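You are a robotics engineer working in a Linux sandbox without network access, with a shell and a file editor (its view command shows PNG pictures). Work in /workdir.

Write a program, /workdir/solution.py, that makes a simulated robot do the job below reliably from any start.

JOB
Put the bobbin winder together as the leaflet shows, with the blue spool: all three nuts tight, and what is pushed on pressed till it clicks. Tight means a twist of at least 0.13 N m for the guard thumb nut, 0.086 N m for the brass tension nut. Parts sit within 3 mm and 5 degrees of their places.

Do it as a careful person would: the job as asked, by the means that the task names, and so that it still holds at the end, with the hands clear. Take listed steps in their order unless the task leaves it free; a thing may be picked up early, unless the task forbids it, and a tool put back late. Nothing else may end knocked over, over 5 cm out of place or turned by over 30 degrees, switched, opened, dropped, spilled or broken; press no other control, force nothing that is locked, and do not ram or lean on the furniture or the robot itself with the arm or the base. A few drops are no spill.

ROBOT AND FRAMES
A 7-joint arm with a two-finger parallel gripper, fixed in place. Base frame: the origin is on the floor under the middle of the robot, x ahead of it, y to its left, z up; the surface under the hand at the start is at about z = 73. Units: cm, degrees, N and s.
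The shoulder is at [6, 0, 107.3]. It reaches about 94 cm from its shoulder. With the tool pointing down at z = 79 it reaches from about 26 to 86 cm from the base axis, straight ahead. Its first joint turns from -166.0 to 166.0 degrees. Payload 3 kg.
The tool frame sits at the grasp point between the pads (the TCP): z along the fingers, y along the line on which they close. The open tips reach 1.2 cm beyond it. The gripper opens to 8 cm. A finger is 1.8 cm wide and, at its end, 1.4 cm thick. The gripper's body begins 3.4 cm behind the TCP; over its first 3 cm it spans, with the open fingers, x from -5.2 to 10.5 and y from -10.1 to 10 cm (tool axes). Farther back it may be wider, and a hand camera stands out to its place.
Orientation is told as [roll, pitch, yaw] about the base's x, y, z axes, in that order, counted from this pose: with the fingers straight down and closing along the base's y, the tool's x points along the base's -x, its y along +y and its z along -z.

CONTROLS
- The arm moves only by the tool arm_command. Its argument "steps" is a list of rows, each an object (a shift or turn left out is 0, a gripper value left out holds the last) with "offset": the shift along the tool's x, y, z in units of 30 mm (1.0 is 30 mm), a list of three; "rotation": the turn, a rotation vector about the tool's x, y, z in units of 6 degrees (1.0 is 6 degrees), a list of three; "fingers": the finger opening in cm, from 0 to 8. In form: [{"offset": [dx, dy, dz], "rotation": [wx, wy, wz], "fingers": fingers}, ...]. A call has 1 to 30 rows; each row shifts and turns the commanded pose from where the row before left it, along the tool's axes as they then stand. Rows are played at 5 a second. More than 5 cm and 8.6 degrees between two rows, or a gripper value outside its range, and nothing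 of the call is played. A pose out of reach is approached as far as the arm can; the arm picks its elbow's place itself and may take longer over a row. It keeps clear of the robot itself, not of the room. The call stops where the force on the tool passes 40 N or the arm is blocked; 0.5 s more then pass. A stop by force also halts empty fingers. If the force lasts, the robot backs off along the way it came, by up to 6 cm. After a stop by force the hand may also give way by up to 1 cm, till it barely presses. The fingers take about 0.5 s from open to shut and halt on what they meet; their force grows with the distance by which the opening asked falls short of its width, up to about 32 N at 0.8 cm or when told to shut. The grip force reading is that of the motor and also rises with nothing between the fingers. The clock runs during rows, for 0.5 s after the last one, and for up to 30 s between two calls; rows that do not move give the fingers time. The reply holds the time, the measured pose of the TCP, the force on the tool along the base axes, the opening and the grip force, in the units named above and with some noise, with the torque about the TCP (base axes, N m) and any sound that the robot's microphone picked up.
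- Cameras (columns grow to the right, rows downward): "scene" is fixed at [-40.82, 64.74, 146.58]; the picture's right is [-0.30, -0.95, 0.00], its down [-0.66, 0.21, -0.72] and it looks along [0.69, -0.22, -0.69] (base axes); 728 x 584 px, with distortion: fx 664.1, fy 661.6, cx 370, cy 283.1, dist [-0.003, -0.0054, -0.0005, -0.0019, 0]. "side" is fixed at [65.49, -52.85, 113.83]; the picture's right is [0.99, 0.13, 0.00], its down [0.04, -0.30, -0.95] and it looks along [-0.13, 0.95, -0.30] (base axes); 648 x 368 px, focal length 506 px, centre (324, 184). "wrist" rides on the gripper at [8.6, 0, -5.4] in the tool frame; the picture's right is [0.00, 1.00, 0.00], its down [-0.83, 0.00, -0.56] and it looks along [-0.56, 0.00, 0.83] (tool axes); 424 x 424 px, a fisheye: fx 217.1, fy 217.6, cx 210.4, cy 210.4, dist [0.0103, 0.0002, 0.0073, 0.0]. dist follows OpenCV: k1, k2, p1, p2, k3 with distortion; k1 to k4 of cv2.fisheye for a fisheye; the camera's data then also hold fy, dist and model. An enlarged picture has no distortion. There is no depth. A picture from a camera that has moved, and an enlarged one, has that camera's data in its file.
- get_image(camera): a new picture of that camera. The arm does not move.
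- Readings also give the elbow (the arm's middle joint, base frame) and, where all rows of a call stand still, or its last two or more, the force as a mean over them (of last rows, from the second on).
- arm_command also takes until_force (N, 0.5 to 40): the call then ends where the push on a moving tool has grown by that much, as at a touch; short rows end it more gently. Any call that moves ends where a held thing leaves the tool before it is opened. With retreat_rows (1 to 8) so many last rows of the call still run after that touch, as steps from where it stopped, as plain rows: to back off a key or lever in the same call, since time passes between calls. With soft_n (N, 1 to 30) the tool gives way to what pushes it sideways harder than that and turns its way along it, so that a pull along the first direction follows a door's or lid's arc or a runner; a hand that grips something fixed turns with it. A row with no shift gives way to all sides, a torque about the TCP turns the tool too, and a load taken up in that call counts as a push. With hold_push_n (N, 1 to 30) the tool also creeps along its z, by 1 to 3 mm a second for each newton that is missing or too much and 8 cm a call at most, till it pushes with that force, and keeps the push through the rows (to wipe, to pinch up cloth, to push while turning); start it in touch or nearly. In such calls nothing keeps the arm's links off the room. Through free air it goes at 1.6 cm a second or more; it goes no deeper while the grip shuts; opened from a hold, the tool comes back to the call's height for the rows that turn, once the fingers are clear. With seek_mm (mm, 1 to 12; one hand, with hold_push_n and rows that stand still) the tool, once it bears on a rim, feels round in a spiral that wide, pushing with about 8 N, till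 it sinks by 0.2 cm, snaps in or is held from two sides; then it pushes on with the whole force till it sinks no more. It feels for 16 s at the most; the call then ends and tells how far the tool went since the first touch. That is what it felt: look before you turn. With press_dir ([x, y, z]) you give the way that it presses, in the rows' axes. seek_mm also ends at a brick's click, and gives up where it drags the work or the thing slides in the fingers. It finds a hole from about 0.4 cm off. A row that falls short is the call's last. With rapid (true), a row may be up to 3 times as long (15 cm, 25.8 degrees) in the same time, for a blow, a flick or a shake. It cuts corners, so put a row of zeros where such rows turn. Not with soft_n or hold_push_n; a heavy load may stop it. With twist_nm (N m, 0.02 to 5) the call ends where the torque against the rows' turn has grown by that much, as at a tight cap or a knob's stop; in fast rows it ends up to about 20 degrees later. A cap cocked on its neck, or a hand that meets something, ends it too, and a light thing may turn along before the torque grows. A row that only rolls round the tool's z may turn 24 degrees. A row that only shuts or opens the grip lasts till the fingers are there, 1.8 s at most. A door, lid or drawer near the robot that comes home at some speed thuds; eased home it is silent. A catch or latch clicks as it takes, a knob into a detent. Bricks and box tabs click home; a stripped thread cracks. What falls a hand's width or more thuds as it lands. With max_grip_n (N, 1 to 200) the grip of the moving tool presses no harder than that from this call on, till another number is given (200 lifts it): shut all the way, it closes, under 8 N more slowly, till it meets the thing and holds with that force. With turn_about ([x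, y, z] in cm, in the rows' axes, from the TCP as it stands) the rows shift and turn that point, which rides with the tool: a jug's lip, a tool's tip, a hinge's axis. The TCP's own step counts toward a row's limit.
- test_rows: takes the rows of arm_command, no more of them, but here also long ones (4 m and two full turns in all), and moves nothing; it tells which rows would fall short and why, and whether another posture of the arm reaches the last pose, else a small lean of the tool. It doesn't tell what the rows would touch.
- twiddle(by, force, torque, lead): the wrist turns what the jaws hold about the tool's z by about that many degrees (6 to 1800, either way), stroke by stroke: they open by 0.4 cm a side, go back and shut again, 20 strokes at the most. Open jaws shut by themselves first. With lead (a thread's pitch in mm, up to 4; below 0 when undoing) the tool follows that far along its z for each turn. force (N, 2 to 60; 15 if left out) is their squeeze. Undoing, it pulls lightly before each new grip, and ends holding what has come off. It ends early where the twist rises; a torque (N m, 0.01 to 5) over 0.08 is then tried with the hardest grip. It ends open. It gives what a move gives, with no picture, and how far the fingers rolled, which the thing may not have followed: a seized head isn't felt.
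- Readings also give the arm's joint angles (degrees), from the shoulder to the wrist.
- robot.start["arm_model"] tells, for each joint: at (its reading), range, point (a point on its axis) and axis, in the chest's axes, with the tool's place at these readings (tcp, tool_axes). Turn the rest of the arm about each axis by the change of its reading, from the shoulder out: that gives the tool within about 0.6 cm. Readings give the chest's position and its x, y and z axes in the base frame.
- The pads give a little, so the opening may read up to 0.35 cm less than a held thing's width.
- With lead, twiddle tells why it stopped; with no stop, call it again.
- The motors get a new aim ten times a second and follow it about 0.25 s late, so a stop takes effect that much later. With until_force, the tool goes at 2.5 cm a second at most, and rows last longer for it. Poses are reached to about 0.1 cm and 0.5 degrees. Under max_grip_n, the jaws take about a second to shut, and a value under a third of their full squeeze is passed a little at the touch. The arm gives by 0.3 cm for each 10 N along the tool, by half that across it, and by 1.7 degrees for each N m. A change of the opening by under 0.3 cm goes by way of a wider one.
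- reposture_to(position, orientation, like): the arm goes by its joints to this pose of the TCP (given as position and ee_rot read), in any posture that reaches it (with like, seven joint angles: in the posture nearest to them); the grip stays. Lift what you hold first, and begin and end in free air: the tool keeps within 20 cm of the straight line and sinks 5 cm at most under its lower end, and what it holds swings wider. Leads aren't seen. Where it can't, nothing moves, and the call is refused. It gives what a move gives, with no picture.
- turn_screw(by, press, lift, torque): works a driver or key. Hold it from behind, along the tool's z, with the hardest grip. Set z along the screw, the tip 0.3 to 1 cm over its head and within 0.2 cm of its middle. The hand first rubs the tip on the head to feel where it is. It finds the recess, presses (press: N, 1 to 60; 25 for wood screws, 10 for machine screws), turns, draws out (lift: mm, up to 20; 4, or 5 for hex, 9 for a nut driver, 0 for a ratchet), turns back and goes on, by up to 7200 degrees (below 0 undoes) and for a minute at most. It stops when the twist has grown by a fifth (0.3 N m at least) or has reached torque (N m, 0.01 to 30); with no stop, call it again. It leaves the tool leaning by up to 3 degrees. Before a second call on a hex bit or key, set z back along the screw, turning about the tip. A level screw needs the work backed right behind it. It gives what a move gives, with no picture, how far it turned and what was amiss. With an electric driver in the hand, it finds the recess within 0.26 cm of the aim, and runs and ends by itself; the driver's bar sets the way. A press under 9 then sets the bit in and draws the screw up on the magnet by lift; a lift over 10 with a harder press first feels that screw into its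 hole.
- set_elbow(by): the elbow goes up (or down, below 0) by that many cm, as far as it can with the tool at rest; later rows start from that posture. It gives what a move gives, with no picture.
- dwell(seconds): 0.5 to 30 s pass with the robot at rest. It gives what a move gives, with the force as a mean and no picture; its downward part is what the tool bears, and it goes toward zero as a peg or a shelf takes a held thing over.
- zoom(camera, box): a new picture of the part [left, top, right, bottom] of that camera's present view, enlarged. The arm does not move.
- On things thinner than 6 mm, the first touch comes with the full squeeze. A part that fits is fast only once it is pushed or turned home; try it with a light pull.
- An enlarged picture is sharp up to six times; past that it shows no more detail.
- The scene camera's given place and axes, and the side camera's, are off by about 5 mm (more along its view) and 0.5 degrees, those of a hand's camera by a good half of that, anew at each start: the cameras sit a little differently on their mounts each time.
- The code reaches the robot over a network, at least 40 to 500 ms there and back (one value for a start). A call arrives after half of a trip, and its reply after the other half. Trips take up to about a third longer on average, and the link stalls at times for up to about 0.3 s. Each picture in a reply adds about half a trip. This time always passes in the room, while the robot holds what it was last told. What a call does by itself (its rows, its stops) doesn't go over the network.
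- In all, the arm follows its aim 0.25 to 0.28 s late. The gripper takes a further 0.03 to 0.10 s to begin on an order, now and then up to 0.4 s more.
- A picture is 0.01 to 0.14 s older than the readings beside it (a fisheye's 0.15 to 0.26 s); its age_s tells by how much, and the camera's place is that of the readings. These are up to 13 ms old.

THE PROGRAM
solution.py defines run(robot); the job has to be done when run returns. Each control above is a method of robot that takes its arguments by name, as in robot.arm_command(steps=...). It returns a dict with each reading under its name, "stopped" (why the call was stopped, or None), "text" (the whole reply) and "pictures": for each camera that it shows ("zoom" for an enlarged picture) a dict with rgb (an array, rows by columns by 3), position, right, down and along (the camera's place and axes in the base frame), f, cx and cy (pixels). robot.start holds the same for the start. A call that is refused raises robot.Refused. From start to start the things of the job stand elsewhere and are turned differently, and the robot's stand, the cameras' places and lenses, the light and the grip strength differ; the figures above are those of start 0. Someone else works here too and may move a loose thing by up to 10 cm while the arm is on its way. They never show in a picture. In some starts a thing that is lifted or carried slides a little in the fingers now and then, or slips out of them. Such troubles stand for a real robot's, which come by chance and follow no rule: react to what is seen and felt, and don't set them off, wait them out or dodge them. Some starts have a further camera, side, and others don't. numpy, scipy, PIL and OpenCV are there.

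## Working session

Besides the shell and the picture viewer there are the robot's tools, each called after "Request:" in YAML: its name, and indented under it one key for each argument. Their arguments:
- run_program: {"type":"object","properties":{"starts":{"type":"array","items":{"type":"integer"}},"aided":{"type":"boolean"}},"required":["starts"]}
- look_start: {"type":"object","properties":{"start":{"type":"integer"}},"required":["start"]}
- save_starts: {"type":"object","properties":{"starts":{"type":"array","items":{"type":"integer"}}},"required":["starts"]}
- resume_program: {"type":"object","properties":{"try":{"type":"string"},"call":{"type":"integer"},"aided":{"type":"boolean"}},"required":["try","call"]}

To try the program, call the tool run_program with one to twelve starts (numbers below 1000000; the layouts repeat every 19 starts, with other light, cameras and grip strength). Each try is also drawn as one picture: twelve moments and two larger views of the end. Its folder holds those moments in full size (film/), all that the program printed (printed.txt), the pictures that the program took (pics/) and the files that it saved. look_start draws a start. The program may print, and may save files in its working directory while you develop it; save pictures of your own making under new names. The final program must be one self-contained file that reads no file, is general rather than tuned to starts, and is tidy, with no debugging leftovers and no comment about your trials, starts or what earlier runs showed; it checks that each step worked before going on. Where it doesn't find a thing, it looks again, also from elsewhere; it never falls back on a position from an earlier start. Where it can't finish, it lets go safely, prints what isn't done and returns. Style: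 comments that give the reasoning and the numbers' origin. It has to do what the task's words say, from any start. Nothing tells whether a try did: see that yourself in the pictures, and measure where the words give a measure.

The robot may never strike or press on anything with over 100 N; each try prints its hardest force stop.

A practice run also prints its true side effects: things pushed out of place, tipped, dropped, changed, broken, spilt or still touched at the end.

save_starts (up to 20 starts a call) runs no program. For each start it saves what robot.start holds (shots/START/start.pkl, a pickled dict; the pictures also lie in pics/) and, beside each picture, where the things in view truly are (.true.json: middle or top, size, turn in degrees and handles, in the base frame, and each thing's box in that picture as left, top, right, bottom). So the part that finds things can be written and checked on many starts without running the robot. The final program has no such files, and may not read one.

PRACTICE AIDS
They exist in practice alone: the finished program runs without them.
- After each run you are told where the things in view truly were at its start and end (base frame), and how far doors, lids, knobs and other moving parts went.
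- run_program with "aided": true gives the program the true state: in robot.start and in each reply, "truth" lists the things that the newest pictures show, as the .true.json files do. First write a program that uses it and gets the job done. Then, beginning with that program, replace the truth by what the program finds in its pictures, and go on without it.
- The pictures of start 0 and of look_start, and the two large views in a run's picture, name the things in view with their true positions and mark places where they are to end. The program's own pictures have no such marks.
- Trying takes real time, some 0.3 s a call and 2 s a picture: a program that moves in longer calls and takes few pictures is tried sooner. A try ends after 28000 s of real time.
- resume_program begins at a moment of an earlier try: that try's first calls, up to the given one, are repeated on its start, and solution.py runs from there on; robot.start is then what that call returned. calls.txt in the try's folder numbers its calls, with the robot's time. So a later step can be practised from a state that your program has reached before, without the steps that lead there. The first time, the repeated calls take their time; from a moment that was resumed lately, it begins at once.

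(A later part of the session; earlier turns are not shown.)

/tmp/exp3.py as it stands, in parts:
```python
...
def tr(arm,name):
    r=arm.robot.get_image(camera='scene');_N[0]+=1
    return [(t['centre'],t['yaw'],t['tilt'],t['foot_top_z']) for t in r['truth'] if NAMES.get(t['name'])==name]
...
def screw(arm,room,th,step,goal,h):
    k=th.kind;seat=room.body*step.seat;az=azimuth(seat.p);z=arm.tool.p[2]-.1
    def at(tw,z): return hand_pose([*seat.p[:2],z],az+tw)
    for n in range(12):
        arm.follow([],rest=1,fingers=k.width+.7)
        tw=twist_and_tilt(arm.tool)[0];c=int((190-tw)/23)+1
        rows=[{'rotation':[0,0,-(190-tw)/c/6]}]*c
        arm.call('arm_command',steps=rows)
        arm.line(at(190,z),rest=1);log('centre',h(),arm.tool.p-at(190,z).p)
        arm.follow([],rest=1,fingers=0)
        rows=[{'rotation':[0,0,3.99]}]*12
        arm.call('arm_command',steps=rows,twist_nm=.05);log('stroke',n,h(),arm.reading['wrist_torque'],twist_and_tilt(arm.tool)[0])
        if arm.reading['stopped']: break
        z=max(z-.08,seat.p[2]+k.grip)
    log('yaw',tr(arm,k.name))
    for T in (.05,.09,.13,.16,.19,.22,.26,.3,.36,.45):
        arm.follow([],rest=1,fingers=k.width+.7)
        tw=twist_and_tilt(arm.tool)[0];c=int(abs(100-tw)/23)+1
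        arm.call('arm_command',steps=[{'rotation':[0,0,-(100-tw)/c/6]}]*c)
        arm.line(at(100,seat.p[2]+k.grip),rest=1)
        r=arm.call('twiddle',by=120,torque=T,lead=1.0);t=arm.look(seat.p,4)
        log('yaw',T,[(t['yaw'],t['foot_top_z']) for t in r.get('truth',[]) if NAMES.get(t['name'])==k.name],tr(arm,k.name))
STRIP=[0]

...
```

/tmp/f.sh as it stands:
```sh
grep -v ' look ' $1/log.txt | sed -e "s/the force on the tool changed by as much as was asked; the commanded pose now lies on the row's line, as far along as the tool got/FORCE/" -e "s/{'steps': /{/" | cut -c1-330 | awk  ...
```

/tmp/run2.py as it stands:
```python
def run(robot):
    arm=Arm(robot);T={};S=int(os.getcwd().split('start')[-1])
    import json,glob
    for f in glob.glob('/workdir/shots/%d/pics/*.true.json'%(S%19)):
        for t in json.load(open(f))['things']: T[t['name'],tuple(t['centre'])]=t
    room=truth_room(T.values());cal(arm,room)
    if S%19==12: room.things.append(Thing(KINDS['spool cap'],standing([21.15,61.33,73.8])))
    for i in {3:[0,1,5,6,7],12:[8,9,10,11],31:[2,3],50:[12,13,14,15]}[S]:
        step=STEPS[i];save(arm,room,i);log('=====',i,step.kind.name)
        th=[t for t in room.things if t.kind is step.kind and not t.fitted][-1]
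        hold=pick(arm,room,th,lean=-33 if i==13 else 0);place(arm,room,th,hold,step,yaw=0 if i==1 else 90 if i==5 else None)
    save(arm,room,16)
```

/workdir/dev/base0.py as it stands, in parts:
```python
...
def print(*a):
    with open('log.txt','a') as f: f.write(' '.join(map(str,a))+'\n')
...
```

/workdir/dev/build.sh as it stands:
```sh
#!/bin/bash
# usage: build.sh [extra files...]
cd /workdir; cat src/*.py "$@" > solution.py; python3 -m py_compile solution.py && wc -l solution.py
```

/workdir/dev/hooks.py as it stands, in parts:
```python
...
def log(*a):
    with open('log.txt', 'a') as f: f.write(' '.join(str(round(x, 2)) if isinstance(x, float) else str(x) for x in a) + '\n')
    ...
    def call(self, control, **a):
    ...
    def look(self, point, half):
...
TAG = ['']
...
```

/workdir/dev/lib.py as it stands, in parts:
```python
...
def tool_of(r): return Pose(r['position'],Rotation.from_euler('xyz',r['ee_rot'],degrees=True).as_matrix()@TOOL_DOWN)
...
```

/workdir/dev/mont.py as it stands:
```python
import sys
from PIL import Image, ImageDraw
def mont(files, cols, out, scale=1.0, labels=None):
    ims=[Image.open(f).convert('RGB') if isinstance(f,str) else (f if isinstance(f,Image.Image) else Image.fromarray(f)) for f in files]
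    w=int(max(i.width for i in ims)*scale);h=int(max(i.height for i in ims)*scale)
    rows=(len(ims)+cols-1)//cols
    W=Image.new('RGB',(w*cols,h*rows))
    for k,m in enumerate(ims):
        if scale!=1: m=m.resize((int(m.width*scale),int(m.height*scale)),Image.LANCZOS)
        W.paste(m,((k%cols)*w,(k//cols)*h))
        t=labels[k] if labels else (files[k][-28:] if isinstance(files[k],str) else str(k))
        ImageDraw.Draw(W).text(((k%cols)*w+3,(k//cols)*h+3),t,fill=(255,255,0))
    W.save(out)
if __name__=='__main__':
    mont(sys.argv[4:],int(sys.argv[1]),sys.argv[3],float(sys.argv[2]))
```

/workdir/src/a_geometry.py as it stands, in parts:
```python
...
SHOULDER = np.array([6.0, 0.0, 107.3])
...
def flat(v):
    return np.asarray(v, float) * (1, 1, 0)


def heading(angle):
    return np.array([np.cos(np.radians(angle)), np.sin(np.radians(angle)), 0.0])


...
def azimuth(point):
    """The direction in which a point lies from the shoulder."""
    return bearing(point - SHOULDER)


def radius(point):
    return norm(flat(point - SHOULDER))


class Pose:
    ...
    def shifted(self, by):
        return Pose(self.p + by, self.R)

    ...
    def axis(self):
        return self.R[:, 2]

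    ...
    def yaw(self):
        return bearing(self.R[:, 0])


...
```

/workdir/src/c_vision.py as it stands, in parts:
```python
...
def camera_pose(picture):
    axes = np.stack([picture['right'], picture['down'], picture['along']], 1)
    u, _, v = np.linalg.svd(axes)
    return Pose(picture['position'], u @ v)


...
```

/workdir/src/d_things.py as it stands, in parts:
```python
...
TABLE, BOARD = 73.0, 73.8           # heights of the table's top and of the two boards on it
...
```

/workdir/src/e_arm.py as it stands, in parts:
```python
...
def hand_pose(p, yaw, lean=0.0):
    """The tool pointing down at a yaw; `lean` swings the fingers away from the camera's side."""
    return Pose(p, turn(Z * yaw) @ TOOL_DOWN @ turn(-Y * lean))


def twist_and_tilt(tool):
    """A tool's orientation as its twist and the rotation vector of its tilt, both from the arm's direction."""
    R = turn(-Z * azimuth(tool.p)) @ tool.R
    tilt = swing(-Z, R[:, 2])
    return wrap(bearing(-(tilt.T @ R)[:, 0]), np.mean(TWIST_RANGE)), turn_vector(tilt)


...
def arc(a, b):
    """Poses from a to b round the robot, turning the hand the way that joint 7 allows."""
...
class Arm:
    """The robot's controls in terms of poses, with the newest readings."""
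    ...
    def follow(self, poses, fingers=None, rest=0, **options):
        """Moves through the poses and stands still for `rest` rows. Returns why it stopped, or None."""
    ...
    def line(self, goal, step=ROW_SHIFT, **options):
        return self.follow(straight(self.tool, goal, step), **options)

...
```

Request:
run_program:
  starts: [3,12,31,50]
  aided: true

```text
start 3: the program ran to its end; ended at 212 s after 132 calls; force stops 0; side effects: none; picture: runs/011_start3/film.png
truly, at the start (base frame, cm): bobbin winder body middle [31.7, 49.7, 77.1], turned -134.0 degrees; drive wheel middle [63.5, 13.4, 75.7], turned -104.0 degrees; wheel guard middle [78.7, 35.3, 74.5], turned -118.0 degrees; tension disc middle [17.9, 56.8, 74.8], turned -45.0 degrees; tension disc middle [13.6, 61.0, 74.8], turned -45.0 degrees; tension spring middle [35.4, 71.4, 74.5], turned -76.0 degrees; felt pad middle [17.5, 70.6, 74.8], turned -45.0 degrees; tall blue spool middle [4.0, 84.1, 75.6], turned -53.0 degrees; motor pulley middle [51.6, 47.7, 73.6], turned -1.0 degrees; guard thumb nut middle [54.9, 43.7, 73.6], turned 138.0 degrees; guard thumb nut middle [54.6, 28.0, 74.4], turned -69.0 degrees; empty bobbin middle [37.5, 31.5, 73.5], turned 164.0 degrees; speed knob middle [51.3, 13.8, 73.9], turned -77.0 degrees; thread guide post middle [45.0, 33.8, 75.4], turned -146.0 degrees; brass tension nut middle [7.0, 65.8, 74.4], turned -122.0 degrees; spool pin middle [23.9, 64.2, 78.6], turned -45.0 degrees
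truly, at the end (base frame, cm): bobbin winder body middle [31.7, 49.7, 77.1], turned -134.0 degrees; drive wheel middle [29.7, 43.3, 79.3], turned -26.0 degrees; wheel guard middle [78.7, 35.3, 74.5], turned -118.0 degrees; tension disc middle [17.9, 56.8, 74.8], turned -45.0 degrees; tension disc middle [13.6, 61.0, 74.8], turned -45.0 degrees; tension spring middle [35.4, 71.4, 74.5], turned -76.0 degrees; felt pad middle [17.5, 70.6, 74.8], turned -45.0 degrees; tall blue spool middle [4.0, 84.1, 75.6], turned -53.0 degrees; motor pulley middle [32.1, 45.8, 78.0], turned 0.0 degrees; guard thumb nut middle [54.9, 43.7, 73.6], turned 138.0 degrees; guard thumb nut middle [54.6, 28.0, 74.4], turned -69.0 degrees; empty bobbin middle [29.7, 43.3, 80.6], turned -150.0 degrees; speed knob middle [23.5, 47.2, 78.3], turned 5.0 degrees; thread guide post middle [28.1, 52.5, 79.7], turned -51.0 degrees; brass tension nut middle [7.0, 65.8, 74.4], turned -122.0 degrees; spool pin middle [23.9, 64.2, 78.6], turned -45.0 degrees

start 12: the program ran to its end; ended at 406 s after 197 calls; force stops 0; side effects: none; picture: runs/011_start12/film.png
truly, at the start (base frame, cm): bobbin winder body middle [38.1, 40.2, 77.1], turned 158.0 degrees; drive wheel middle [71.0, 3.3, 74.9], turned -47.0 degrees; wheel guard middle [46.3, 11.1, 74.7], turned -14.0 degrees; tension disc middle [14.4, 46.2, 74.8], turned -45.0 degrees; tension disc middle [10.1, 50.4, 74.8], turned -45.0 degrees; tension spring middle [0.3, 54.9, 74.5], turned -50.0 degrees; felt pad middle [14.0, 60.0, 74.8], turned -45.0 degrees; tall blue spool middle [-7.3, 64.2, 75.6], turned -163.0 degrees; motor pulley middle [66.9, -1.4, 73.6], turned -14.0 degrees; guard thumb nut middle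 [83.0, 12.6, 73.6], turned -87.0 degrees; guard thumb nut middle [53.3, 24.5, 74.4], turned 99.0 degrees; empty bobbin middle [66.5, 10.5, 74.3], turned -99.0 degrees; speed knob middle [70.4, 21.6, 74.7], turned 18.0 degrees; thread guide post middle [65.2, 17.1, 74.4], turned -179.0 degrees; brass tension nut middle [0.6, 62.6, 74.4], turned 5.0 degrees; spool pin middle [20.4, 53.6, 78.6], turned -45.0 degrees
truly, at the end (base frame, cm): bobbin winder body middle [38.1, 40.2, 77.1], turned 158.0 degrees; drive wheel middle [71.0, 3.3, 74.9], turned -47.0 degrees; wheel guard middle [46.3, 11.1, 74.7], turned -14.0 degrees; tension disc middle [45.1, 42.0, 78.6], turned -57.0 degrees; tension disc middle [45.1, 41.8, 78.2], turned -54.0 degrees; tension spring middle [45.2, 41.8, 79.5], turned -72.0 degrees; felt pad middle [14.0, 60.0, 74.8], turned -45.0 degrees; tall blue spool middle [-7.3, 64.2, 75.6], turned -163.0 degrees; motor pulley middle [66.9, -1.4, 73.6], turned -14.0 degrees; guard thumb nut middle [83.0, 12.6, 73.6], turned -87.0 degrees; guard thumb nut middle [53.3, 24.5, 74.4], turned 99.0 degrees; empty bobbin middle [66.5, 10.5, 74.3], turned -99.0 degrees; speed knob middle [70.4, 21.6, 74.7], turned 18.0 degrees; thread guide post middle [65.2, 17.1, 74.4], turned -179.0 degrees; brass tension nut middle [45.2, 41.9, 80.8], turned -39.0 degrees; spool pin middle [20.4, 53.6, 78.6], turned -45.0 degrees

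start 31: the program ran to its end; ended at 349 s after 161 calls; force stops 0; side effects: none; picture: runs/011_start31/film.png
truly, at the start (base frame, cm): bobbin winder body middle [38.1, 40.2, 77.1], turned 158.0 degrees; drive wheel middle [71.0, 3.3, 74.9], turned -47.0 degrees; wheel guard middle [46.3, 11.1, 74.7], turned -14.0 degrees; tension disc middle [14.4, 46.2, 74.8], turned -45.0 degrees; tension disc middle [10.1, 50.4, 74.8], turned -45.0 degrees; tension spring middle [0.3, 54.9, 74.5], turned -50.0 degrees; felt pad middle [14.0, 60.0, 74.8], turned -45.0 degrees; tall blue spool middle [-7.3, 64.2, 75.6], turned -163.0 degrees; motor pulley middle [66.9, -1.4, 73.6], turned -14.0 degrees; guard thumb nut middle [83.0, 12.6, 73.6], turned -87.0 degrees; guard thumb nut middle [53.3, 24.5, 74.4], turned 99.0 degrees; empty bobbin middle [66.5, 10.5, 74.3], turned -99.0 degrees; speed knob middle [70.4, 21.6, 74.7], turned 18.0 degrees; thread guide post middle [65.2, 17.1, 74.4], turned -179.0 degrees; brass tension nut middle [0.6, 62.6, 74.4], turned 4.0 degrees; spool pin middle [20.4, 53.6, 78.6], turned -45.0 degrees
truly, at the end (base frame, cm): bobbin winder body middle [38.0, 40.1, 77.1], turned 158.0 degrees; drive wheel middle [71.0, 3.3, 74.9], turned -47.0 degrees; wheel guard middle [32.1, 39.2, 78.1], turned 158.0 degrees; tension disc middle [14.4, 46.2, 74.8], turned -45.0 degrees; tension disc middle [10.1, 50.4, 74.8], turned -45.0 degrees; tension spring middle [0.3, 54.9, 74.5], turned -50.0 degrees; felt pad middle [14.0, 60.0, 74.8], turned -45.0 degrees; tall blue spool middle [-7.3, 64.2, 75.6], turned -163.0 degrees; motor pulley middle [66.9, -1.4, 73.6], turned -14.0 degrees; guard thumb nut middle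 [83.0, 12.6, 73.6], turned -87.0 degrees; guard thumb nut middle [36.9, 37.3, 79.7], turned 123.0 degrees; empty bobbin middle [66.5, 10.5, 74.3], turned -99.0 degrees; speed knob middle [70.4, 21.6, 74.7], turned 18.0 degrees; thread guide post middle [65.0, 17.1, 74.4], turned -179.0 degrees; brass tension nut middle [0.6, 62.6, 74.4], turned 4.0 degrees; spool pin middle [20.4, 53.6, 78.6], turned -45.0 degrees

start 50: the program ran to its end; ended at 156 s after 132 calls; force stops 0; side effects: none; picture: runs/011_start50/film.png
truly, at the start (base frame, cm): bobbin winder body middle [38.1, 40.2, 77.1], turned 158.0 degrees; drive wheel middle [71.0, 3.3, 74.9], turned -47.0 degrees; wheel guard middle [46.3, 11.1, 74.7], turned -14.0 degrees; tension disc middle [14.4, 46.2, 74.8], turned -45.0 degrees; tension disc middle [10.1, 50.4, 74.8], turned -45.0 degrees; tension spring middle [0.3, 54.9, 74.5], turned -50.0 degrees; felt pad middle [14.0, 60.0, 74.8], turned -45.0 degrees; tall blue spool middle [-7.3, 64.2, 75.6], turned -163.0 degrees; motor pulley middle [66.9, -1.4, 73.6], turned -14.0 degrees; guard thumb nut middle [83.0, 12.6, 73.6], turned -87.0 degrees; guard thumb nut middle [53.3, 24.5, 74.4], turned 99.0 degrees; empty bobbin middle [66.5, 10.5, 74.3], turned -99.0 degrees; speed knob middle [70.4, 21.6, 74.7], turned 18.0 degrees; thread guide post middle [65.2, 17.1, 74.4], turned -179.0 degrees; brass tension nut middle [0.6, 62.6, 74.4], turned 5.0 degrees; spool pin middle [20.4, 53.6, 78.6], turned -45.0 degrees
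truly, at the end (base frame, cm): bobbin winder body middle [38.1, 40.2, 77.1], turned 158.0 degrees; drive wheel middle [71.0, 3.3, 74.9], turned -47.0 degrees; wheel guard middle [46.3, 11.1, 74.7], turned -14.0 degrees; tension disc middle [14.4, 46.2, 74.8], turned -45.0 degrees; tension disc middle [10.1, 50.4, 74.8], turned -45.0 degrees; tension spring middle [0.3, 54.9, 74.5], turned -50.0 degrees; felt pad middle [14.0, 60.0, 74.8], turned -45.0 degrees; tall blue spool middle [-7.3, 64.2, 75.6], turned -163.0 degrees; motor pulley middle [66.9, -1.4, 73.6], turned -14.0 degrees; guard thumb nut middle [83.0, 12.6, 73.6], turned -87.0 degrees; guard thumb nut middle [53.3, 24.5, 74.4], turned 99.0 degrees; empty bobbin middle [66.5, 10.5, 74.3], turned -99.0 degrees; speed knob middle [70.4, 21.6, 74.7], turned 18.0 degrees; thread guide post middle [65.2, 17.1, 74.4], turned -179.0 degrees; brass tension nut middle [0.6, 62.6, 74.4], turned 5.0 degrees; spool pin middle [20.4, 53.6, 78.6], turned -45.0 degrees
```

```bash
cd /workdir; grep '^S' runs/011_start50/log.txt; sh /tmp/f.sh runs/011_start3 'until_force.: 3|hold|heard|stopped' | grep -v '^err\|^free\|^upright\|^prior\|^body' | sed -e 's/\] \[[^]]*\] F/] F/' ; for r in 12 31; do sh /tmp/f.sh runs/011_start$r 'twiddle|heard' | grep '^yaw\|twiddle\|heard' | sed -e "s/'mean force[^']*', //" -e 's/\[[^]]*\] \[[^]]*\] F \[[^]]*\]//'; done
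```

```text
S still (0 1 0) (0 0 0)
S down1 (1 -1 -19) (1 -8 -23)
S down.2 (0 -7 -36) (1 -5 -36) (1 -6 -36) (0 -7 -36) (1 -6 -36) (0 -14 -35) (4 -17 -42)
S x.05+down (8 -19 -43) (12 -9 -35) (7 -20 -35) (0 -17 -37) (9 -9 -37) (3 -8 -45)
S y.05+down (2 -5 -49) (3 -10 -53) (2 -15 -42) (1 -12 -41) (3 -15 -46) (-1 -22 -46)
S x.04 (6 -22 -47) (2 -10 -46) (-2 -10 -46) (7 -13 -44) (11 -13 -44) (3 -13 -45) (-3 -10 -45) (2 -11 -46)
S until (2 -16 -40) (-1 -16 -43) (0 -15 -47) (-7 -13 -40)
S soft (-8 -11 -37) (-10 -14 -46) (-7 -12 -36) (-3 -12 -40)
S updown (-5 -15 -44) (-5 -12 -38) (-12 -15 -40) (-11 -15 -32)
S still (0 0 1) (0 0 0)
S down1 (1 -1 4) (-2 -10 -1)
S down.2 (-1 -11 -3) (-2 -10 7) (0 -11 4) (0 -8 -1) (-1 -8 -2) (1 -7 9) (1 -7 -4)
S x.05+down (-5 -7 -5) (1 2 -5) (8 -1 3) (2 -3 -8) (6 -7 -7) (2 -6 -11)
S y.05+down (5 -1 0) (4 -7 -1) (-8 -11 -1) (5 -6 -1) (5 -1 2) (4 -6 -3)
S x.04 (0 -5 -2) (1 -1 0) (6 -4 -7) (1 -3 4) (5 -2 3) (0 -2 5) (4 -3 4) (8 -3 4)
S until (8 -1 -4) (-3 0 0) (-1 -1 -1) (0 -2 4)
S soft (3 8 4) (4 10 -1) (1 0 -3) (4 2 7)
S updown (12 0 3) (1 3 -1) (2 4 0) (0 2 -7)
S still (0 0 0) (0 0 0)
S down1 (7 -2 -1) (7 1 9)
S down.2 (5 0 0) (7 0 0) (7 1 1) (7 2 0) (8 0 -1) (8 -2 -3) (8 -1 -8)
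S x.05+down (13 8 -6) (10 9 2) (15 6 -1) (10 6 -4) (15 7 -10) (8 10 -9)
S y.05+down (10 3 -8) (9 -1 -11) (9 2 -11) (11 7 -14) (20 -2 -4) (16 4 -8)
S x.04 (13 4 -7) (8 4 -7) (4 4 -7) (13 2 -16) (17 12 -16) (9 13 -8) (14 13 -8) (18 13 -8)
S until (8 7 -4) (9 8 -3) (9 7 -10) (10 16 -15)
S soft (8 20 -5) (10 15 -13) (12 15 -6) (13 15 -12)
S updown (12 12 -9) (11 15 -1) (10 14 -5) (2 17 -5)
===== 0 drive wheel
   zfix [ 0.1  -0.05  2.6 ] [-0.02  0.   -1.  ] (0.6794812443554253, 253)
   zfix [0.1  0.02 2.59] [-0. -0. -1.] (0.6979605123290266, 252)
   #35 t=64 mv {22, 'until_force': 3, 'soft_n': 2}  [29.69, 43.32, 80.02] F [0.0, 1.0, -0.7] gap 1.31 24.2 ["stopped in row 21: FORCE"]
after 3N [ 0.01  0.04 -0.03] [-0.01, -0.03, 0.0]
   #36 t=66 mv {8, 'hold_push_n': 5}  [29.69, 43.33, 80.01] F [-1.6, -1.5, 5.3] gap 1.31 24.1 ['mean force: [-0.53, -1.15, 4.66]']
after 5 [ 0.    0.04 -0.04] [-0.06, 0.03, 0.02]
pull [ 0.01  0.04 -0.03] [0.01, -0.14, 0.13]
pull [0.01 0.04 0.07] [-0.22, 0.21, -0.45]
pull [-0.    0.04  0.17] [-2.0, 1.09, -0.62]
pull [-0.02  0.04  0.28] [-0.45, 0.16, -0.64]
pull [-0.01  0.04  0.41] [0.07, -0.08, -0.71]
   #42 t=76 mv {8, 'hold_push_n': 5}  [29.7, 43.33, 80.0] F [-0.9, -1.1, 6.5] gap 1.31 23.8 ['mean force: [-0.41, -1.02, 3.32]']
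again [-0.    0.04 -0.05]
placed [-0.01  0.05  0.  ] (0.8155132249429983, 394) [([29.7, 43.3, 79.3], -26.0, 0, [77.4, 81.3])] seat [29.65 43.26 77.46]
===== 1 motor pulley
   zfix [-0.02 -0.02  1.61] [-0.    0.01 -1.  ] (0.9021724296163804, 76)
   zfix [-0.07 -0.02  1.62] [-0.    0.01 -1.  ] (0.9543438080731662, 76)
   #61 t=101 mv {17, 'until_force': 3, 'soft_n': 2}  [32.08, 45.86, 79.91] F [-0.4, 0.2, -0.8] gap 1.91 23.7 ["stopped in row 8: FORCE"]
after 3N [-0.04 -0.03  0.83] [0.03, 0.01, 0.0]
   #62 t=103 mv {8, 'hold_push_n': 4}  [32.11, 45.81, 79.19] F [0.1, 0.2, -0.8] gap 1.91 23.9 ['mean force: [-0.49, -1.18, 0.41]']
after 4 [-0.02  0.02  0.11] [0.01, 0.0, -0.05]
   #63 t=106 mv {8, 'hold_push_n': 7}  [32.1, 45.81, 79.05] F [-3.7, -5.4, 8.7] gap 1.91 24.1 ['mean force: [-2.99, -4.76, 6.36]', 'heard: snap']
after 7 [-0.01  0.02 -0.03] [-0.05, -0.01, -0.05]
placed [ 0.01  0.02 -0.04] (0.949101327342353, 85) [([32.1, 45.9, 78.0], 0.0, 0, [77.4, 78.6])] seat [32.13 45.86 77.46]
===== 5 guide post
   zfix [-0.2  -0.02  2.85] [ 0.01  0.   -1.  ] (0.6537073962621948, 64)
   zfix [-0.14  0.05  2.85] [-0.01 -0.   -1.  ] (0.5755100411260098, 68)
   #82 t=133 mv {19, 'until_force': 3, 'soft_n': 2}  [28.17, 52.39, 80.55] F [-0.3, 0.5, -1.4] gap 1.12 23.7 ["stopped in row 13: FORCE"]
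after 3N [ 0.02 -0.07  0.39] [0.03, 0.03, 0.0]
   #83 t=135 mv {8, 'hold_push_n': 4}  [28.12, 52.43, 80.1] F [-2.7, 1.1, 3.0] gap 1.12 23.8 ['mean force: [-1.52, 0.58, 2.07]', 'heard: snap']
after 4 [ 0.02 -0.13 -0.06] [-0.02, -0.04, 0.0]
placed [0.01 0.   0.01] (0.5350712491399855, 113) [([28.1, 52.5, 79.7], -51.0, 0, [77.3, 82.0])] seat [28.07 52.44 77.31]
===== 6 speed knob
   zfix [ 0.01 -0.02  1.53] [-0.02 -0.   -1.  ] (0.6339593535013311, 78)
   zfix [-0.08  0.    1.53] [ 0.   -0.01 -1.  ] (0.6024641707868295, 79)
   #102 t=165 mv {18, 'until_force': 3, 'soft_n': 2}  [23.49, 47.15, 79.68] F [-0.8, 0.9, -0.8] gap 2.64 23.8 ["stopped in row 10: FORCE"]
after 3N [-0.06 -0.04  0.69] [0.0, 0.0, 0.02]
   #103 t=167 mv {8, 'hold_push_n': 4}  [23.48, 47.17, 78.94] F [-0.5, -0.7, 3.0] gap 2.61 23.6 ['mean force: [-0.28, 0.04, 1.57]', 'heard: snap']
after 4 [-0.07 -0.07 -0.05] [-0.01, 0.04, -0.02]
placed [-0.01  0.01 -0.04] (0.6889045859492972, 99) [([23.5, 47.2, 78.3], 5.0, 0, [77.4, 79.2])] seat [23.47 47.15 77.46]
===== 7 bobbin
   zfix [-0.11 -0.03  1.45] [ 0.01 -0.   -1.  ] (0.7949159618573044, 153)
base moved [-0.03 -0.01 -0.  ] (0.7357951006147538, 290)
   zfix [-0.11  0.04  1.44] [ 0.01  0.   -1.  ] (0.8288246220105887, 153)
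   #122 t=195 mv {20, 'until_force': 3, 'soft_n': 2}  [29.67, 43.14, 81.55] F [-0.7, -0.9, -0.8] gap 2.47 23.9 ['heard: snap', "stopped in row 18: FORCE"]
after 3N [ 0.01 -0.05  0.05] [-0.03, -0.02, -0.02]
   #123 t=197 mv {8, 'hold_push_n': 4}  [29.68, 43.15, 81.55] F [0.8, -1.5, 1.8] gap 2.47 23.9 ['mean force: [-0.4, -1.33, 3.77]']
after 4 [-0.   -0.05  0.05] [-0.05, 0.01, 0.01]
   #124 t=199 mv {8, 'hold_push_n': 7}  [29.69, 43.16, 81.55] F [-0.9, -3.1, 8.5] gap 2.47 24.1 ['mean force: [-1.1, -2.28, 6.96]']
after 7 [-0.02 -0.05  0.05] [0.02, 0.03, -0.05]
   #125 t=202 mv {8, 'hold_push_n': 10}  [29.69, 43.17, 81.54] F [-1.4, -3.4, 8.2] gap 2.47 23.7 ['mean force: [-1.6, -3.05, 9.61]']
after 10 [-0.03 -0.05  0.04] [-0.01, 0.07, -0.03]
   #126 t=204 mv {8, 'hold_push_n': 13}  [29.68, 43.2, 81.28] F [0.5, -1.5, 10.3] gap 2.48 24.1 ['mean force: [-1.13, -2.1, 10.74]']
after 13 [-0.05 -0.08 -0.22] [0.01, 0.0, 0.02]
   #127 t=206 mv {8, 'hold_push_n': 16}  [29.7, 43.24, 81.13] F [-1.0, -3.1, 14.6] gap 2.48 23.8 ['mean force: [-1.07, -3.08, 14.71]']
after 16 [-0.09 -0.1  -0.37] [0.0, 0.01, -0.03]
   #128 t=208 mv {8, 'hold_push_n': 20}  [29.71, 43.25, 81.13] F [-0.6, -5.1, 19.6] gap 2.48 24.4 ['mean force: [-1.98, -4.67, 19.65]']
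after 20 [-0.11 -0.1  -0.37] [-0.01, 0.06, -0.01]
placed [0.04 0.02 0.08] (0.8384256496054678, 151) [([29.7, 43.3, 80.6], -150.0, 0, [80.0, 81.1])] seat [29.66 43.22 80.06]
yaw [([45.2, 42.0, 80.8], -21.0, 0, [80.2, 81.5])]
   #137 t=261 twiddle {'by': 120, 'torque': 0.05, 'lead': 1.0}   gap 3.89 0.1 ['fingers rolled: 1.0', 'strokes: 2', 'stopped: the twist at the wrist rose to the torque asked for']
yaw 0.05 [(-21.0, [80.2, 81.5])] [([45.2, 42.0, 80.8], -21.0, 0, [80.2, 81.5])]
   #143 t=277 twiddle {'by': 120, 'torque': 0.09, 'lead': 1.0}   gap 3.88 0.1 ['fingers rolled: 10.0', 'strokes: 2', 'stopped: the twist at the wrist rose to the torque asked for']
yaw 0.09 [(-23.0, [80.2, 81.5])] [([45.2, 41.9, 80.8], -23.0, 0, [80.2, 81.5])]
   #149 t=293 twiddle {'by': 120, 'torque': 0.13, 'lead': 1.0}   gap 4.0 0.0 ['fingers rolled: 1.0', 'strokes: 2', 'stopped: the twist at the wrist rose to the torque asked for']
yaw 0.13 [(-25.0, [80.2, 81.5])] [([45.2, 41.9, 80.8], -25.0, 0, [80.2, 81.5])]
   #155 t=310 twiddle {'by': 120, 'torque': 0.16, 'lead': 1.0}   gap 4.0 0.1 ['fingers rolled: 11.0', 'strokes: 2', 'stopped: the twist at the wrist rose to the torque asked for']
yaw 0.16 [(-30.0, [80.2, 81.5])] [([45.2, 41.9, 80.8], -30.0, 0, [80.2, 81.5])]
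   #161 t=326 twiddle {'by': 120, 'torque': 0.19, 'lead': 1.0}   gap 3.99 0.0 ['fingers rolled: 21.0', 'strokes: 2', 'stopped: the twist at the wrist rose to the torque asked for']
yaw 0.19 [(-34.0, [80.2, 81.5])] [([45.2, 41.9, 80.8], -34.0, 0, [80.2, 81.5])]
   #167 t=344 twiddle {'by': 120, 'torque': 0.22, 'lead': 1.0}   gap 4.04 0.1 ['fingers rolled: 58.0', 'strokes: 2', 'stopped: the twist at the wrist rose to the torque asked for']
yaw 0.22 [(-35.0, [80.2, 81.5])] [([45.2, 41.9, 80.8], -35.0, 0, [80.2, 81.5])]
   #173 t=358 twiddle {'by': 120, 'torque': 0.26, 'lead': 1.0}   gap 4.04 0.1 ['fingers rolled: 120.0', 'strokes: 2']
yaw 0.26 [(-36.0, [80.2, 81.5])] [([45.2, 41.9, 80.8], -36.0, 0, [80.2, 81.5])]
   #179 t=372 twiddle {'by': 120, 'torque': 0.3, 'lead': 1.0}   gap 4.05 0.0 ['fingers rolled: 120.0', 'strokes: 2']
yaw 0.3 [(-37.0, [80.2, 81.5])] [([45.2, 41.9, 80.8], -37.0, 0, [80.2, 81.5])]
   #185 t=387 twiddle {'by': 120, 'torque': 0.36, 'lead': 1.0}   gap 4.01 0.1 ['fingers rolled: 120.0', 'strokes: 2']
yaw 0.36 [(-38.0, [80.2, 81.5])] [([45.2, 41.9, 80.8], -38.0, 0, [80.2, 81.5])]
   #191 t=401 twiddle {'by': 120, 'torque': 0.45, 'lead': 1.0}   gap 4.0 0.0 ['fingers rolled: 120.0', 'strokes: 2']
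yaw 0.45 [(-39.0, [80.2, 81.5])] [([45.2, 41.9, 80.8], -39.0, 0, [80.2, 81.5])]
yaw [([83.0, 12.6, 73.6], -87.0, 0, [73.0, 74.3]), ([36.9, 37.4, 79.7], 150.0, 0, [79.1, 80.4])]
   #101 t=192 twiddle {'by': 120, 'torque': 0.05, 'lead': 1.0}   gap 3.46 0.1 ['fingers rolled: 1.0', 'strokes: 2', 'stopped: the twist at the wrist rose to the torque asked for']
yaw 0.05 [(-87.0, [73.0, 74.3]), (149.0, [79.1, 80.4])] [([83.0, 12.6, 73.6], -87.0, 0, [73.0, 74.3]), ([36.9, 37.4, 79.7], 149.0, 0, [79.1, 80.4])]
   #107 t=207 twiddle {'by': 120, 'torque': 0.09, 'lead': 1.0}   gap 3.45 0.1 ['fingers rolled: 2.0', 'strokes: 2', 'stopped: the twist at the wrist rose to the torque asked for']
yaw 0.09 [(-87.0, [73.0, 74.3]), (145.0, [79.1, 80.4])] [([83.0, 12.6, 73.6], -87.0, 0, [73.0, 74.3]), ([36.9, 37.4, 79.7], 145.0, 0, [79.1, 80.4])]
   #113 t=222 twiddle {'by': 120, 'torque': 0.13, 'lead': 1.0}   gap 3.47 0.0 ['fingers rolled: 2.0', 'strokes: 2', 'stopped: the twist at the wrist rose to the torque asked for']
yaw 0.13 [(-87.0, [73.0, 74.3]), (138.0, [79.1, 80.4])] [([83.0, 12.6, 73.6], -87.0, 0, [73.0, 74.3]), ([36.9, 37.4, 79.7], 138.0, 0, [79.1, 80.4])]
   #119 t=245 twiddle {'by': 120, 'torque': 0.16, 'lead': 1.0}   gap 3.39 0.1 ['fingers rolled: 120.0', 'strokes: 3']
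yaw 0.16 [(-87.0, [73.0, 74.3]), (128.0, [79.1, 80.4])] [([83.0, 12.6, 73.6], -87.0, 0, [73.0, 74.3]), ([36.9, 37.4, 79.7], 128.0, 0, [79.1, 80.4])]
   #125 t=261 twiddle {'by': 120, 'torque': 0.19, 'lead': 1.0}   gap 3.2 0.1 ['fingers rolled: 2.0', 'strokes: 2', 'stopped: the twist at the wrist rose to the torque asked for']
yaw 0.19 [(-87.0, [73.0, 74.3]), (127.0, [79.1, 80.4])] [([83.0, 12.6, 73.6], -87.0, 0, [73.0, 74.3]), ([36.9, 37.4, 79.7], 127.0, 0, [79.1, 80.4])]
   #131 t=282 twiddle {'by': 120, 'torque': 0.22, 'lead': 1.0}   gap 3.21 0.1 ['fingers rolled: 120.0', 'strokes: 3']
yaw 0.22 [(-87.0, [73.0, 74.3]), (126.0, [79.1, 80.4])] [([83.0, 12.6, 73.6], -87.0, 0, [73.0, 74.3]), ([36.9, 37.4, 79.7], 126.0, 0, [79.1, 80.4])]
   #137 t=304 twiddle {'by': 120, 'torque': 0.26, 'lead': 1.0}   gap 3.26 0.0 ['fingers rolled: 120.0', 'strokes: 3']
yaw 0.26 [(-87.0, [73.0, 74.3]), (125.0, [79.1, 80.4])] [([83.0, 12.6, 73.6], -87.0, 0, [73.0, 74.3]), ([36.9, 37.4, 79.7], 125.0, 0, [79.1, 80.4])]
   #143 t=317 twiddle {'by': 120, 'torque': 0.3, 'lead': 1.0}   gap 3.26 0.0 ['fingers rolled: 120.0', 'strokes: 2']
yaw 0.3 [(-87.0, [73.0, 74.3]), (124.0, [79.1, 80.4])] [([83.0, 12.6, 73.6], -87.0, 0, [73.0, 74.3]), ([36.9, 37.4, 79.7], 124.0, 0, [79.1, 80.4])]
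   #149 t=331 twiddle {'by': 120, 'torque': 0.36, 'lead': 1.0}   gap 3.24 0.1 ['fingers rolled: 120.0', 'strokes: 2']
yaw 0.36 [(-87.0, [73.0, 74.3]), (123.0, [79.1, 80.4])] [([83.0, 12.6, 73.6], -87.0, 0, [73.0, 74.3]), ([36.9, 37.3, 79.7], 123.0, 0, [79.1, 80.4])]
   #155 t=345 twiddle {'by': 120, 'torque': 0.45, 'lead': 1.0}   gap 3.23 0.1 ['fingers rolled: 120.0', 'strokes: 2']
yaw 0.45 [(-87.0, [73.0, 74.3]), (123.0, [79.1, 80.4])] [([83.0, 12.6, 73.6], -87.0, 0, [73.0, 74.3]), ([36.9, 37.3, 79.7], 123.0, 0, [79.1, 80.4])]
```

```bash
cd /workdir && python3 - <<'E'
s=open('/tmp/exp3.py').read()
a=s.index("    log('yaw',tr(arm,k.name))");b=s.index("STRIP=[0]")
s=s[:a]+'''    def yaw():
        return [t[1] for t in tr(arm,k.name) if t[0][2]>78]
    def regrip(tw0,dz=0):
        arm.follow([],rest=1,fingers=k.width+.7)
        tw=twist_and_tilt(arm.tool)[0];c=int(abs(tw0-tw)/23)+1
        arm.call('arm_command',steps=[{'rotation':[0,0,-(tw0-tw)/c/6]}]*c)
        arm.line(at(tw0,seat.p[2]+k.grip+dz),rest=1);arm.follow([],rest=3,fingers=0)
    def creep(n,d):
        out=[]
        for i in range(n):
            r=[arm.call('arm_command',steps=[{'rotation':[0,0,d/6]}])['wrist_torque'][2]]+[arm.call('arm_command',steps=[{}])['wrist_torque'][2] for _ in range(2)]
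            out.append('%d:%s/%s'%(twist_and_tilt(arm.tool)[0],yaw()[0] if i%2 else '',','.join('%d'%round(100*x) for x in r)))
        log('C',arm.reading['grip_force'],arm.gap,' '.join(out))
    log('C start',yaw())
    regrip(120);creep(8,-5);log('C undone',yaw())
    regrip(120);creep(24,4)
    regrip(120,-.15);creep(8,5)
    for T in (.13,.16,.2,.25):
        regrip(120);r=arm.call('arm_command',steps=[{'rotation':[0,0,1/6]}]*30,twist_nm=T);log('C twist',T,120-twist_and_tilt(arm.tool)[0],r['stopped'] is not None,r['wrist_torque'],yaw())
'''+s[b:]
open('/tmp/exp4.py','w').write(s)
s=open('/tmp/run2.py').read()
s=s.replace("{3:[0,1,5,6,7],12:[8,9,10,11],31:[2,3],50:[12,13,14,15]}[S]","[2,3]")
open('/tmp/run4.py','w').write(s)
E
dev/build.sh dev/hooks.py /tmp/exp4.py /tmp/run4.py
```

```text
952 solution.py
```

Request:
run_program:
  starts: [12,31,69]
  aided: true

```text
start 12: the program crashed; ended at 142 s after 78 calls; force stops 3, the hardest at 40 N; side effects: winder base is still touched; picture: runs/012_start12/film.png
truly, at the start (base frame, cm): bobbin winder body middle [38.1, 40.2, 77.1], turned 158.0 degrees; drive wheel middle [71.0, 3.3, 74.9], turned -47.0 degrees; wheel guard middle [46.3, 11.1, 74.7], turned -14.0 degrees; tension disc middle [14.4, 46.2, 74.8], turned -45.0 degrees; tension disc middle [10.1, 50.4, 74.8], turned -45.0 degrees; tension spring middle [0.3, 54.9, 74.5], turned -50.0 degrees; felt pad middle [14.0, 60.0, 74.8], turned -45.0 degrees; tall blue spool middle [-7.3, 64.2, 75.6], turned -163.0 degrees; motor pulley middle [66.9, -1.4, 73.6], turned -14.0 degrees; guard thumb nut middle [83.0, 12.6, 73.6], turned -87.0 degrees; guard thumb nut middle [53.3, 24.5, 74.4], turned 99.0 degrees; empty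 bobbin middle [66.5, 10.5, 74.3], turned -99.0 degrees; speed knob middle [70.4, 21.6, 74.7], turned 18.0 degrees; thread guide post middle [65.2, 17.1, 74.4], turned -179.0 degrees; brass tension nut middle [0.6, 62.6, 74.4], turned 5.0 degrees; spool pin middle [20.4, 53.6, 78.6], turned -45.0 degrees
truly, at the end (base frame, cm): bobbin winder body middle [38.1, 40.2, 77.1], turned 158.0 degrees; drive wheel middle [71.0, 3.3, 74.9], turned -47.0 degrees; wheel guard middle [32.2, 39.4, 78.1], turned 158.0 degrees; tension disc middle [14.4, 46.2, 74.8], turned -45.0 degrees; tension disc middle [10.1, 50.4, 74.8], turned -45.0 degrees; tension spring middle [0.3, 54.9, 74.5], turned -50.0 degrees; felt pad middle [14.0, 60.0, 74.8], turned -45.0 degrees; tall blue spool middle [-7.3, 64.2, 75.6], turned -163.0 degrees; motor pulley middle [66.9, -1.4, 73.6], turned -14.0 degrees; guard thumb nut middle [83.0, 12.6, 73.6], turned -87.0 degrees; guard thumb nut middle [53.3, 17.9, 74.4], turned 96.0 degrees; empty bobbin middle [66.5, 10.5, 74.3], turned -99.0 degrees; speed knob middle [70.4, 21.6, 74.7], turned 18.0 degrees; thread guide post middle [65.0, 17.1, 74.4], turned -179.0 degrees; brass tension nut middle [0.6, 62.6, 74.4], turned 5.0 degrees; spool pin middle [20.4, 53.6, 78.6], turned -45.0 degrees
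Traceback (most recent call last):
  File "solution.py", line 951, in run
    hold=pick(arm,room,th,lean=-33 if i==13 else 0);place(arm,room,th,hold,step,yaw=0 if i==1 else 90 if i==5 else None)
                                                    ~~~~~^^^^^^^^^^^^^^^^^^^^^^^^^^^^^^^^^^^^^^^^^^^^^^^^^^^^^^^^^^^^^^^
  File "solution.py", line 876, in place
    screw(arm,room,th,step,goal,h)
    ~~~~~^^^^^^^^^^^^^^^^^^^^^^^^^
  File "solution.py", line 912, in screw
    regrip(120);creep(8,-5);log('C undone',yaw())
                ~~~~~^^^^^^
  File "solution.py", line 909, in creep
    out.append('%d:%s/%s'%(twist_and_tilt(arm.tool)[0],yaw()[0] if i%2 else '',','.join('%d'%round(100*x) for x in r)))
                                                       ~~~~~^^^
IndexError: list index out of range

start 31: the program crashed; ended at 115 s after 73 calls; force stops 1, the hardest at 40 N; side effects: winder base is still touched; picture: runs/012_start31/film.png
truly, at the start (base frame, cm): bobbin winder body middle [38.1, 40.2, 77.1], turned 158.0 degrees; drive wheel middle [71.0, 3.3, 74.9], turned -47.0 degrees; wheel guard middle [46.3, 11.1, 74.7], turned -14.0 degrees; tension disc middle [14.4, 46.2, 74.8], turned -45.0 degrees; tension disc middle [10.1, 50.4, 74.8], turned -45.0 degrees; tension spring middle [0.3, 54.9, 74.5], turned -50.0 degrees; felt pad middle [14.0, 60.0, 74.8], turned -45.0 degrees; tall blue spool middle [-7.3, 64.2, 75.6], turned -163.0 degrees; motor pulley middle [66.9, -1.4, 73.6], turned -14.0 degrees; guard thumb nut middle [83.0, 12.6, 73.6], turned -87.0 degrees; guard thumb nut middle [53.3, 24.5, 74.4], turned 99.0 degrees; empty bobbin middle [66.5, 10.5, 74.3], turned -99.0 degrees; speed knob middle [70.4,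 21.6, 74.7], turned 18.0 degrees; thread guide post middle [65.2, 17.1, 74.4], turned -179.0 degrees; brass tension nut middle [0.6, 62.6, 74.4], turned 4.0 degrees; spool pin middle [20.4, 53.6, 78.6], turned -45.0 degrees
truly, at the end (base frame, cm): bobbin winder body middle [38.1, 40.2, 77.1], turned 158.0 degrees; drive wheel middle [71.0, 3.3, 74.9], turned -47.0 degrees; wheel guard middle [32.3, 39.3, 78.1], turned 158.0 degrees; tension disc middle [14.4, 46.2, 74.8], turned -45.0 degrees; tension disc middle [10.1, 50.4, 74.8], turned -45.0 degrees; tension spring middle [0.3, 54.9, 74.5], turned -50.0 degrees; felt pad middle [14.0, 60.0, 74.8], turned -45.0 degrees; tall blue spool middle [-7.3, 64.2, 75.6], turned -163.0 degrees; motor pulley middle [66.9, -1.4, 73.6], turned -14.0 degrees; guard thumb nut middle [83.0, 12.6, 73.6], turned -87.0 degrees; guard thumb nut middle [51.6, 19.6, 74.4], turned 106.0 degrees; empty bobbin middle [66.5, 10.5, 74.3], turned -99.0 degrees; speed knob middle [70.4, 21.6, 74.7], turned 18.0 degrees; thread guide post middle [65.0, 17.1, 74.4], turned -179.0 degrees; brass tension nut middle [0.6, 62.6, 74.4], turned 4.0 degrees; spool pin middle [20.4, 53.6, 78.6], turned -45.0 degrees
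Traceback (most recent call last):
  File "solution.py", line 951, in run
    hold=pick(arm,room,th,lean=-33 if i==13 else 0);place(arm,room,th,hold,step,yaw=0 if i==1 else 90 if i==5 else None)
                                                    ~~~~~^^^^^^^^^^^^^^^^^^^^^^^^^^^^^^^^^^^^^^^^^^^^^^^^^^^^^^^^^^^^^^^
  File "solution.py", line 876, in place
    screw(arm,room,th,step,goal,h)
    ~~~~~^^^^^^^^^^^^^^^^^^^^^^^^^
  File "solution.py", line 912, in screw
    regrip(120);creep(8,-5);log('C undone',yaw())
                ~~~~~^^^^^^
  File "solution.py", line 909, in creep
    out.append('%d:%s/%s'%(twist_and_tilt(arm.tool)[0],yaw()[0] if i%2 else '',','.join('%d'%round(100*x) for x in r)))
                                                       ~~~~~^^^
IndexError: list index out of range

start 69: the program ran to its end; ended at 314 s after 278 calls; force stops 0; side effects: none; picture: runs/012_start69/film.png
truly, at the start (base frame, cm): bobbin winder body middle [38.1, 40.2, 77.1], turned 158.0 degrees; drive wheel middle [71.0, 3.3, 74.9], turned -47.0 degrees; wheel guard middle [46.3, 11.1, 74.7], turned -14.0 degrees; tension disc middle [14.4, 46.2, 74.8], turned -45.0 degrees; tension disc middle [10.1, 50.4, 74.8], turned -45.0 degrees; tension spring middle [0.3, 54.9, 74.5], turned -50.0 degrees; felt pad middle [14.0, 60.0, 74.8], turned -45.0 degrees; tall blue spool middle [-7.3, 64.2, 75.6], turned -163.0 degrees; motor pulley middle [66.9, -1.4, 73.6], turned -14.0 degrees; guard thumb nut middle [83.0, 12.6, 73.6], turned -87.0 degrees; guard thumb nut middle [53.3, 24.5, 74.4], turned 99.0 degrees; empty bobbin middle [66.5, 10.5, 74.3], turned -99.0 degrees; speed knob middle [70.4, 21.6, 74.7], turned 18.0 degrees; thread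 guide post middle [65.2, 17.1, 74.4], turned -179.0 degrees; brass tension nut middle [0.6, 62.6, 74.4], turned 5.0 degrees; spool pin middle [20.4, 53.6, 78.6], turned -45.0 degrees
truly, at the end (base frame, cm): bobbin winder body middle [38.0, 40.1, 77.1], turned 158.0 degrees; drive wheel middle [71.0, 3.3, 74.9], turned -47.0 degrees; wheel guard middle [32.2, 39.2, 78.1], turned 158.0 degrees; tension disc middle [14.4, 46.2, 74.8], turned -45.0 degrees; tension disc middle [10.1, 50.4, 74.8], turned -45.0 degrees; tension spring middle [0.3, 54.9, 74.5], turned -50.0 degrees; felt pad middle [14.0, 60.0, 74.8], turned -45.0 degrees; tall blue spool middle [-7.3, 64.2, 75.6], turned -163.0 degrees; motor pulley middle [66.9, -1.4, 73.6], turned -14.0 degrees; guard thumb nut middle [83.0, 12.6, 73.6], turned -87.0 degrees; guard thumb nut middle [36.8, 37.3, 79.7], turned 108.0 degrees; empty bobbin middle [66.5, 10.5, 74.3], turned -99.0 degrees; speed knob middle [70.4, 21.6, 74.7], turned 18.0 degrees; thread guide post middle [65.0, 17.1, 74.4], turned -179.0 degrees; brass tension nut middle [0.6, 62.6, 74.4], turned 5.0 degrees; spool pin middle [20.4, 53.6, 78.6], turned -45.0 degrees
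```

```bash
cd /workdir; for r in 12 31 69; do echo $r; grep '^C\|heard' runs/012_start$r/log.txt; done
```

```text
12
C start []
31
C start []
69
C start [163.0]
C 30.2 2.11 124:/-1,2,2 129:172.0/-2,-6,1 134:/4,5,0 139:-177.0/1,-4,-1 144:/-2,2,2 149:-168.0/1,0,-4 154:/0,-2,-2 159:-158.0/-2,0,4
C undone [-158.0]
C 30.5 2.09 116:/1,0,-4 112:-169.0/3,4,4 108:/-1,3,3 104:180.0/1,2,1 100:/0,-1,3 96:171.0/-2,4,3 92:/1,-2,2 88:163.0/-1,-4,5 84:/0,0,-1 80:155.0/5,1,1 76:/-1,-2,2 72:147.0/-2,2,-1 68:/3,1,0 64:139.0/-1,2,-3 60:/9,1,4 56:131.0/17,4,10 52:/23,5,5 48:123.0/23,14,4 44:/34,17,19 40:116.0/28,16,15 36:/30,14,23 32:112.0/21,15,15 28:/37,23,19 24:111.0/19,10,19
C 30.3 1.98 115:/24,12,13 109:111.0/21,13,12 105:/21,7,5 99:110.0/16,1,3 94:/6,-4,-2 89:110.0/-3,-5,-12 84:/-3,-14,-5 79:110.0/37,21,18
C twist 0.13 30.61 False [-0.03, 0.06, -0.05] [108.0]
C twist 0.16 0.1 True [0.07, -0.07, 0.09] [108.0]
C twist 0.2 0.44 True [0.17, -0.11, 0.07] [108.0]
C twist 0.25 -0.59 True [-0.1, 0.07, 0.13] [108.0]
```

```bash
cd /workdir && python3 - <<'E'
exec(open('/workdir/dev/lib.py').read())
import json
for s in range(19):
    T={}
    for f in glob.glob(f'shots/{s}/pics/*.true.json'):
        for t in json.load(open(f))['things']: T[(t['name'],tuple(t['centre']))]=t
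    d=pickle.load(open(f'shots/{s}/start.pkl','rb'));c=d['pictures']['scene'];p=np.array(c['position']);a=np.array(c['along'])
    aim=p+a*(73-p[2])/a[2];az=[azimuth(np.array(t['centre'])) for t in T.values()]
    tool=tool_of(d)
    print(s,len(T),'start az %.0f r %.0f z %.0f'%(azimuth(tool.p),radius(tool.p),tool.p[2]),d['ee_rot'],'aim az %.0f r %.0f'%(azimuth(aim),radius(aim)),'parts %.0f %.0f'%(min(az)-azimuth(aim),max(az)-azimuth(aim)),'%.0f %.0f'%(min(az),max(az)),d['chest position'])
E
cat > /tmp/run5.py <<'E'
def run(robot):
    arm=Arm(robot);c=camera_pose(robot.start['pictures']['scene'])
    az0=azimuth(c.p+c.axis*(TABLE-c.p[2])/c.axis[2]);TAG[0]='survey'
    azs=az0+np.arange(-63,64,18)
    if azimuth(arm.tool.p)>az0: azs=azs[::-1]
    arm.line(arm.tool.shifted(Z*max(0,106-arm.tool.p[2])))
    for az in azs:
        arm.follow(arc(arm.tool,hand_pose(flat(SHOULDER)+58*heading(az)+106*Z,az,-15)),rest=3,fingers=8)
        for r,half in ((49,15),(75,19)): arm.look(flat(SHOULDER)+r*heading(az)+TABLE*Z,half)
E
dev/build.sh dev/hooks.py /tmp/run5.py
```

```text
0 16 start az 69 r 53 z 108 [0.0, 0.0, 0.0] aim az 58 r 50 parts -47 34 11 92 [0.01, -0.01, 107.3]
1 16 start az 105 r 43 z 109 [0.0, 0.0, 0.0] aim az 61 r 48 parts -54 35 7 96 [-0.0, -0.0, 107.32]
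2 16 start az 74 r 47 z 107 [0.0, 0.0, 0.0] aim az 49 r 66 parts -47 39 2 88 [0.0, 0.0, 107.31]
3 16 start az 19 r 41 z 106 [0.0, 0.0, 0.0] aim az 60 r 54 parts -47 32 13 91 [0.01, 0.01, 107.29]
4 16 start az 35 r 43 z 104 [0.0, 0.0, 0.0] aim az 39 r 62 parts -29 46 10 85 [-0.01, 0.01, 107.31]
5 16 start az 51 r 46 z 108 [0.0, 0.0, 0.0] aim az 30 r 54 parts -44 30 -15 59 [-0.01, -0.01, 107.3]
6 16 start az 59 r 52 z 104 [0.0, 0.0, 0.0] aim az 46 r 64 parts -39 30 7 75 [0.0, -0.0, 107.3]
7 16 start az 62 r 53 z 100 [0.0, 0.0, 0.0] aim az 44 r 51 parts -46 41 -1 86 [0.01, 0.0, 107.29]
8 16 start az 103 r 41 z 108 [0.0, 0.0, 0.0] aim az 55 r 54 parts -40 42 15 97 [0.02, -0.0, 107.29]
9 16 start az 4 r 40 z 99 [0.0, 0.0, 0.0] aim az 47 r 56 parts -41 39 6 86 [0.01, 0.0, 107.29]
10 16 start az 88 r 39 z 105 [0.1, 0.1, 0.0] aim az 47 r 60 parts -44 45 2 92 [-0.01, 0.02, 107.3]
11 16 start az 21 r 33 z 107 [0.0, 0.0, 0.0] aim az 37 r 60 parts -38 38 -0 75 [-0.02, -0.0, 107.3]
12 16 start az 20 r 36 z 108 [0.0, 0.0, 0.0] aim az 51 r 51 parts -53 50 -1 102 [-0.01, -0.01, 107.27]
13 16 start az 59 r 51 z 104 [0.0, 0.0, 0.0] aim az 53 r 54 parts -42 43 11 96 [0.01, 0.01, 107.32]
14 16 start az 22 r 35 z 100 [0.0, 0.0, 0.0] aim az 24 r 51 parts -34 47 -10 71 [0.01, 0.01, 107.29]
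15 16 start az 79 r 50 z 107 [0.0, 0.0, 0.0] aim az 49 r 55 parts -40 46 9 95 [0.0, 0.01, 107.27]
16 16 start az 44 r 44 z 102 [0.0, 0.0, 0.0] aim az 44 r 52 parts -39 51 5 95 [0.02, 0.0, 107.3]
17 16 start az 82 r 38 z 102 [0.0, 0.0, 0.0] aim az 47 r 64 parts -41 36 6 83 [-0.0, -0.0, 107.3]
18 16 start az 15 r 33 z 109 [0.0, 0.0, 0.0] aim az 46 r 50 parts -45 47 1 93 [0.0, -0.0, 107.29]
801 solution.py
```

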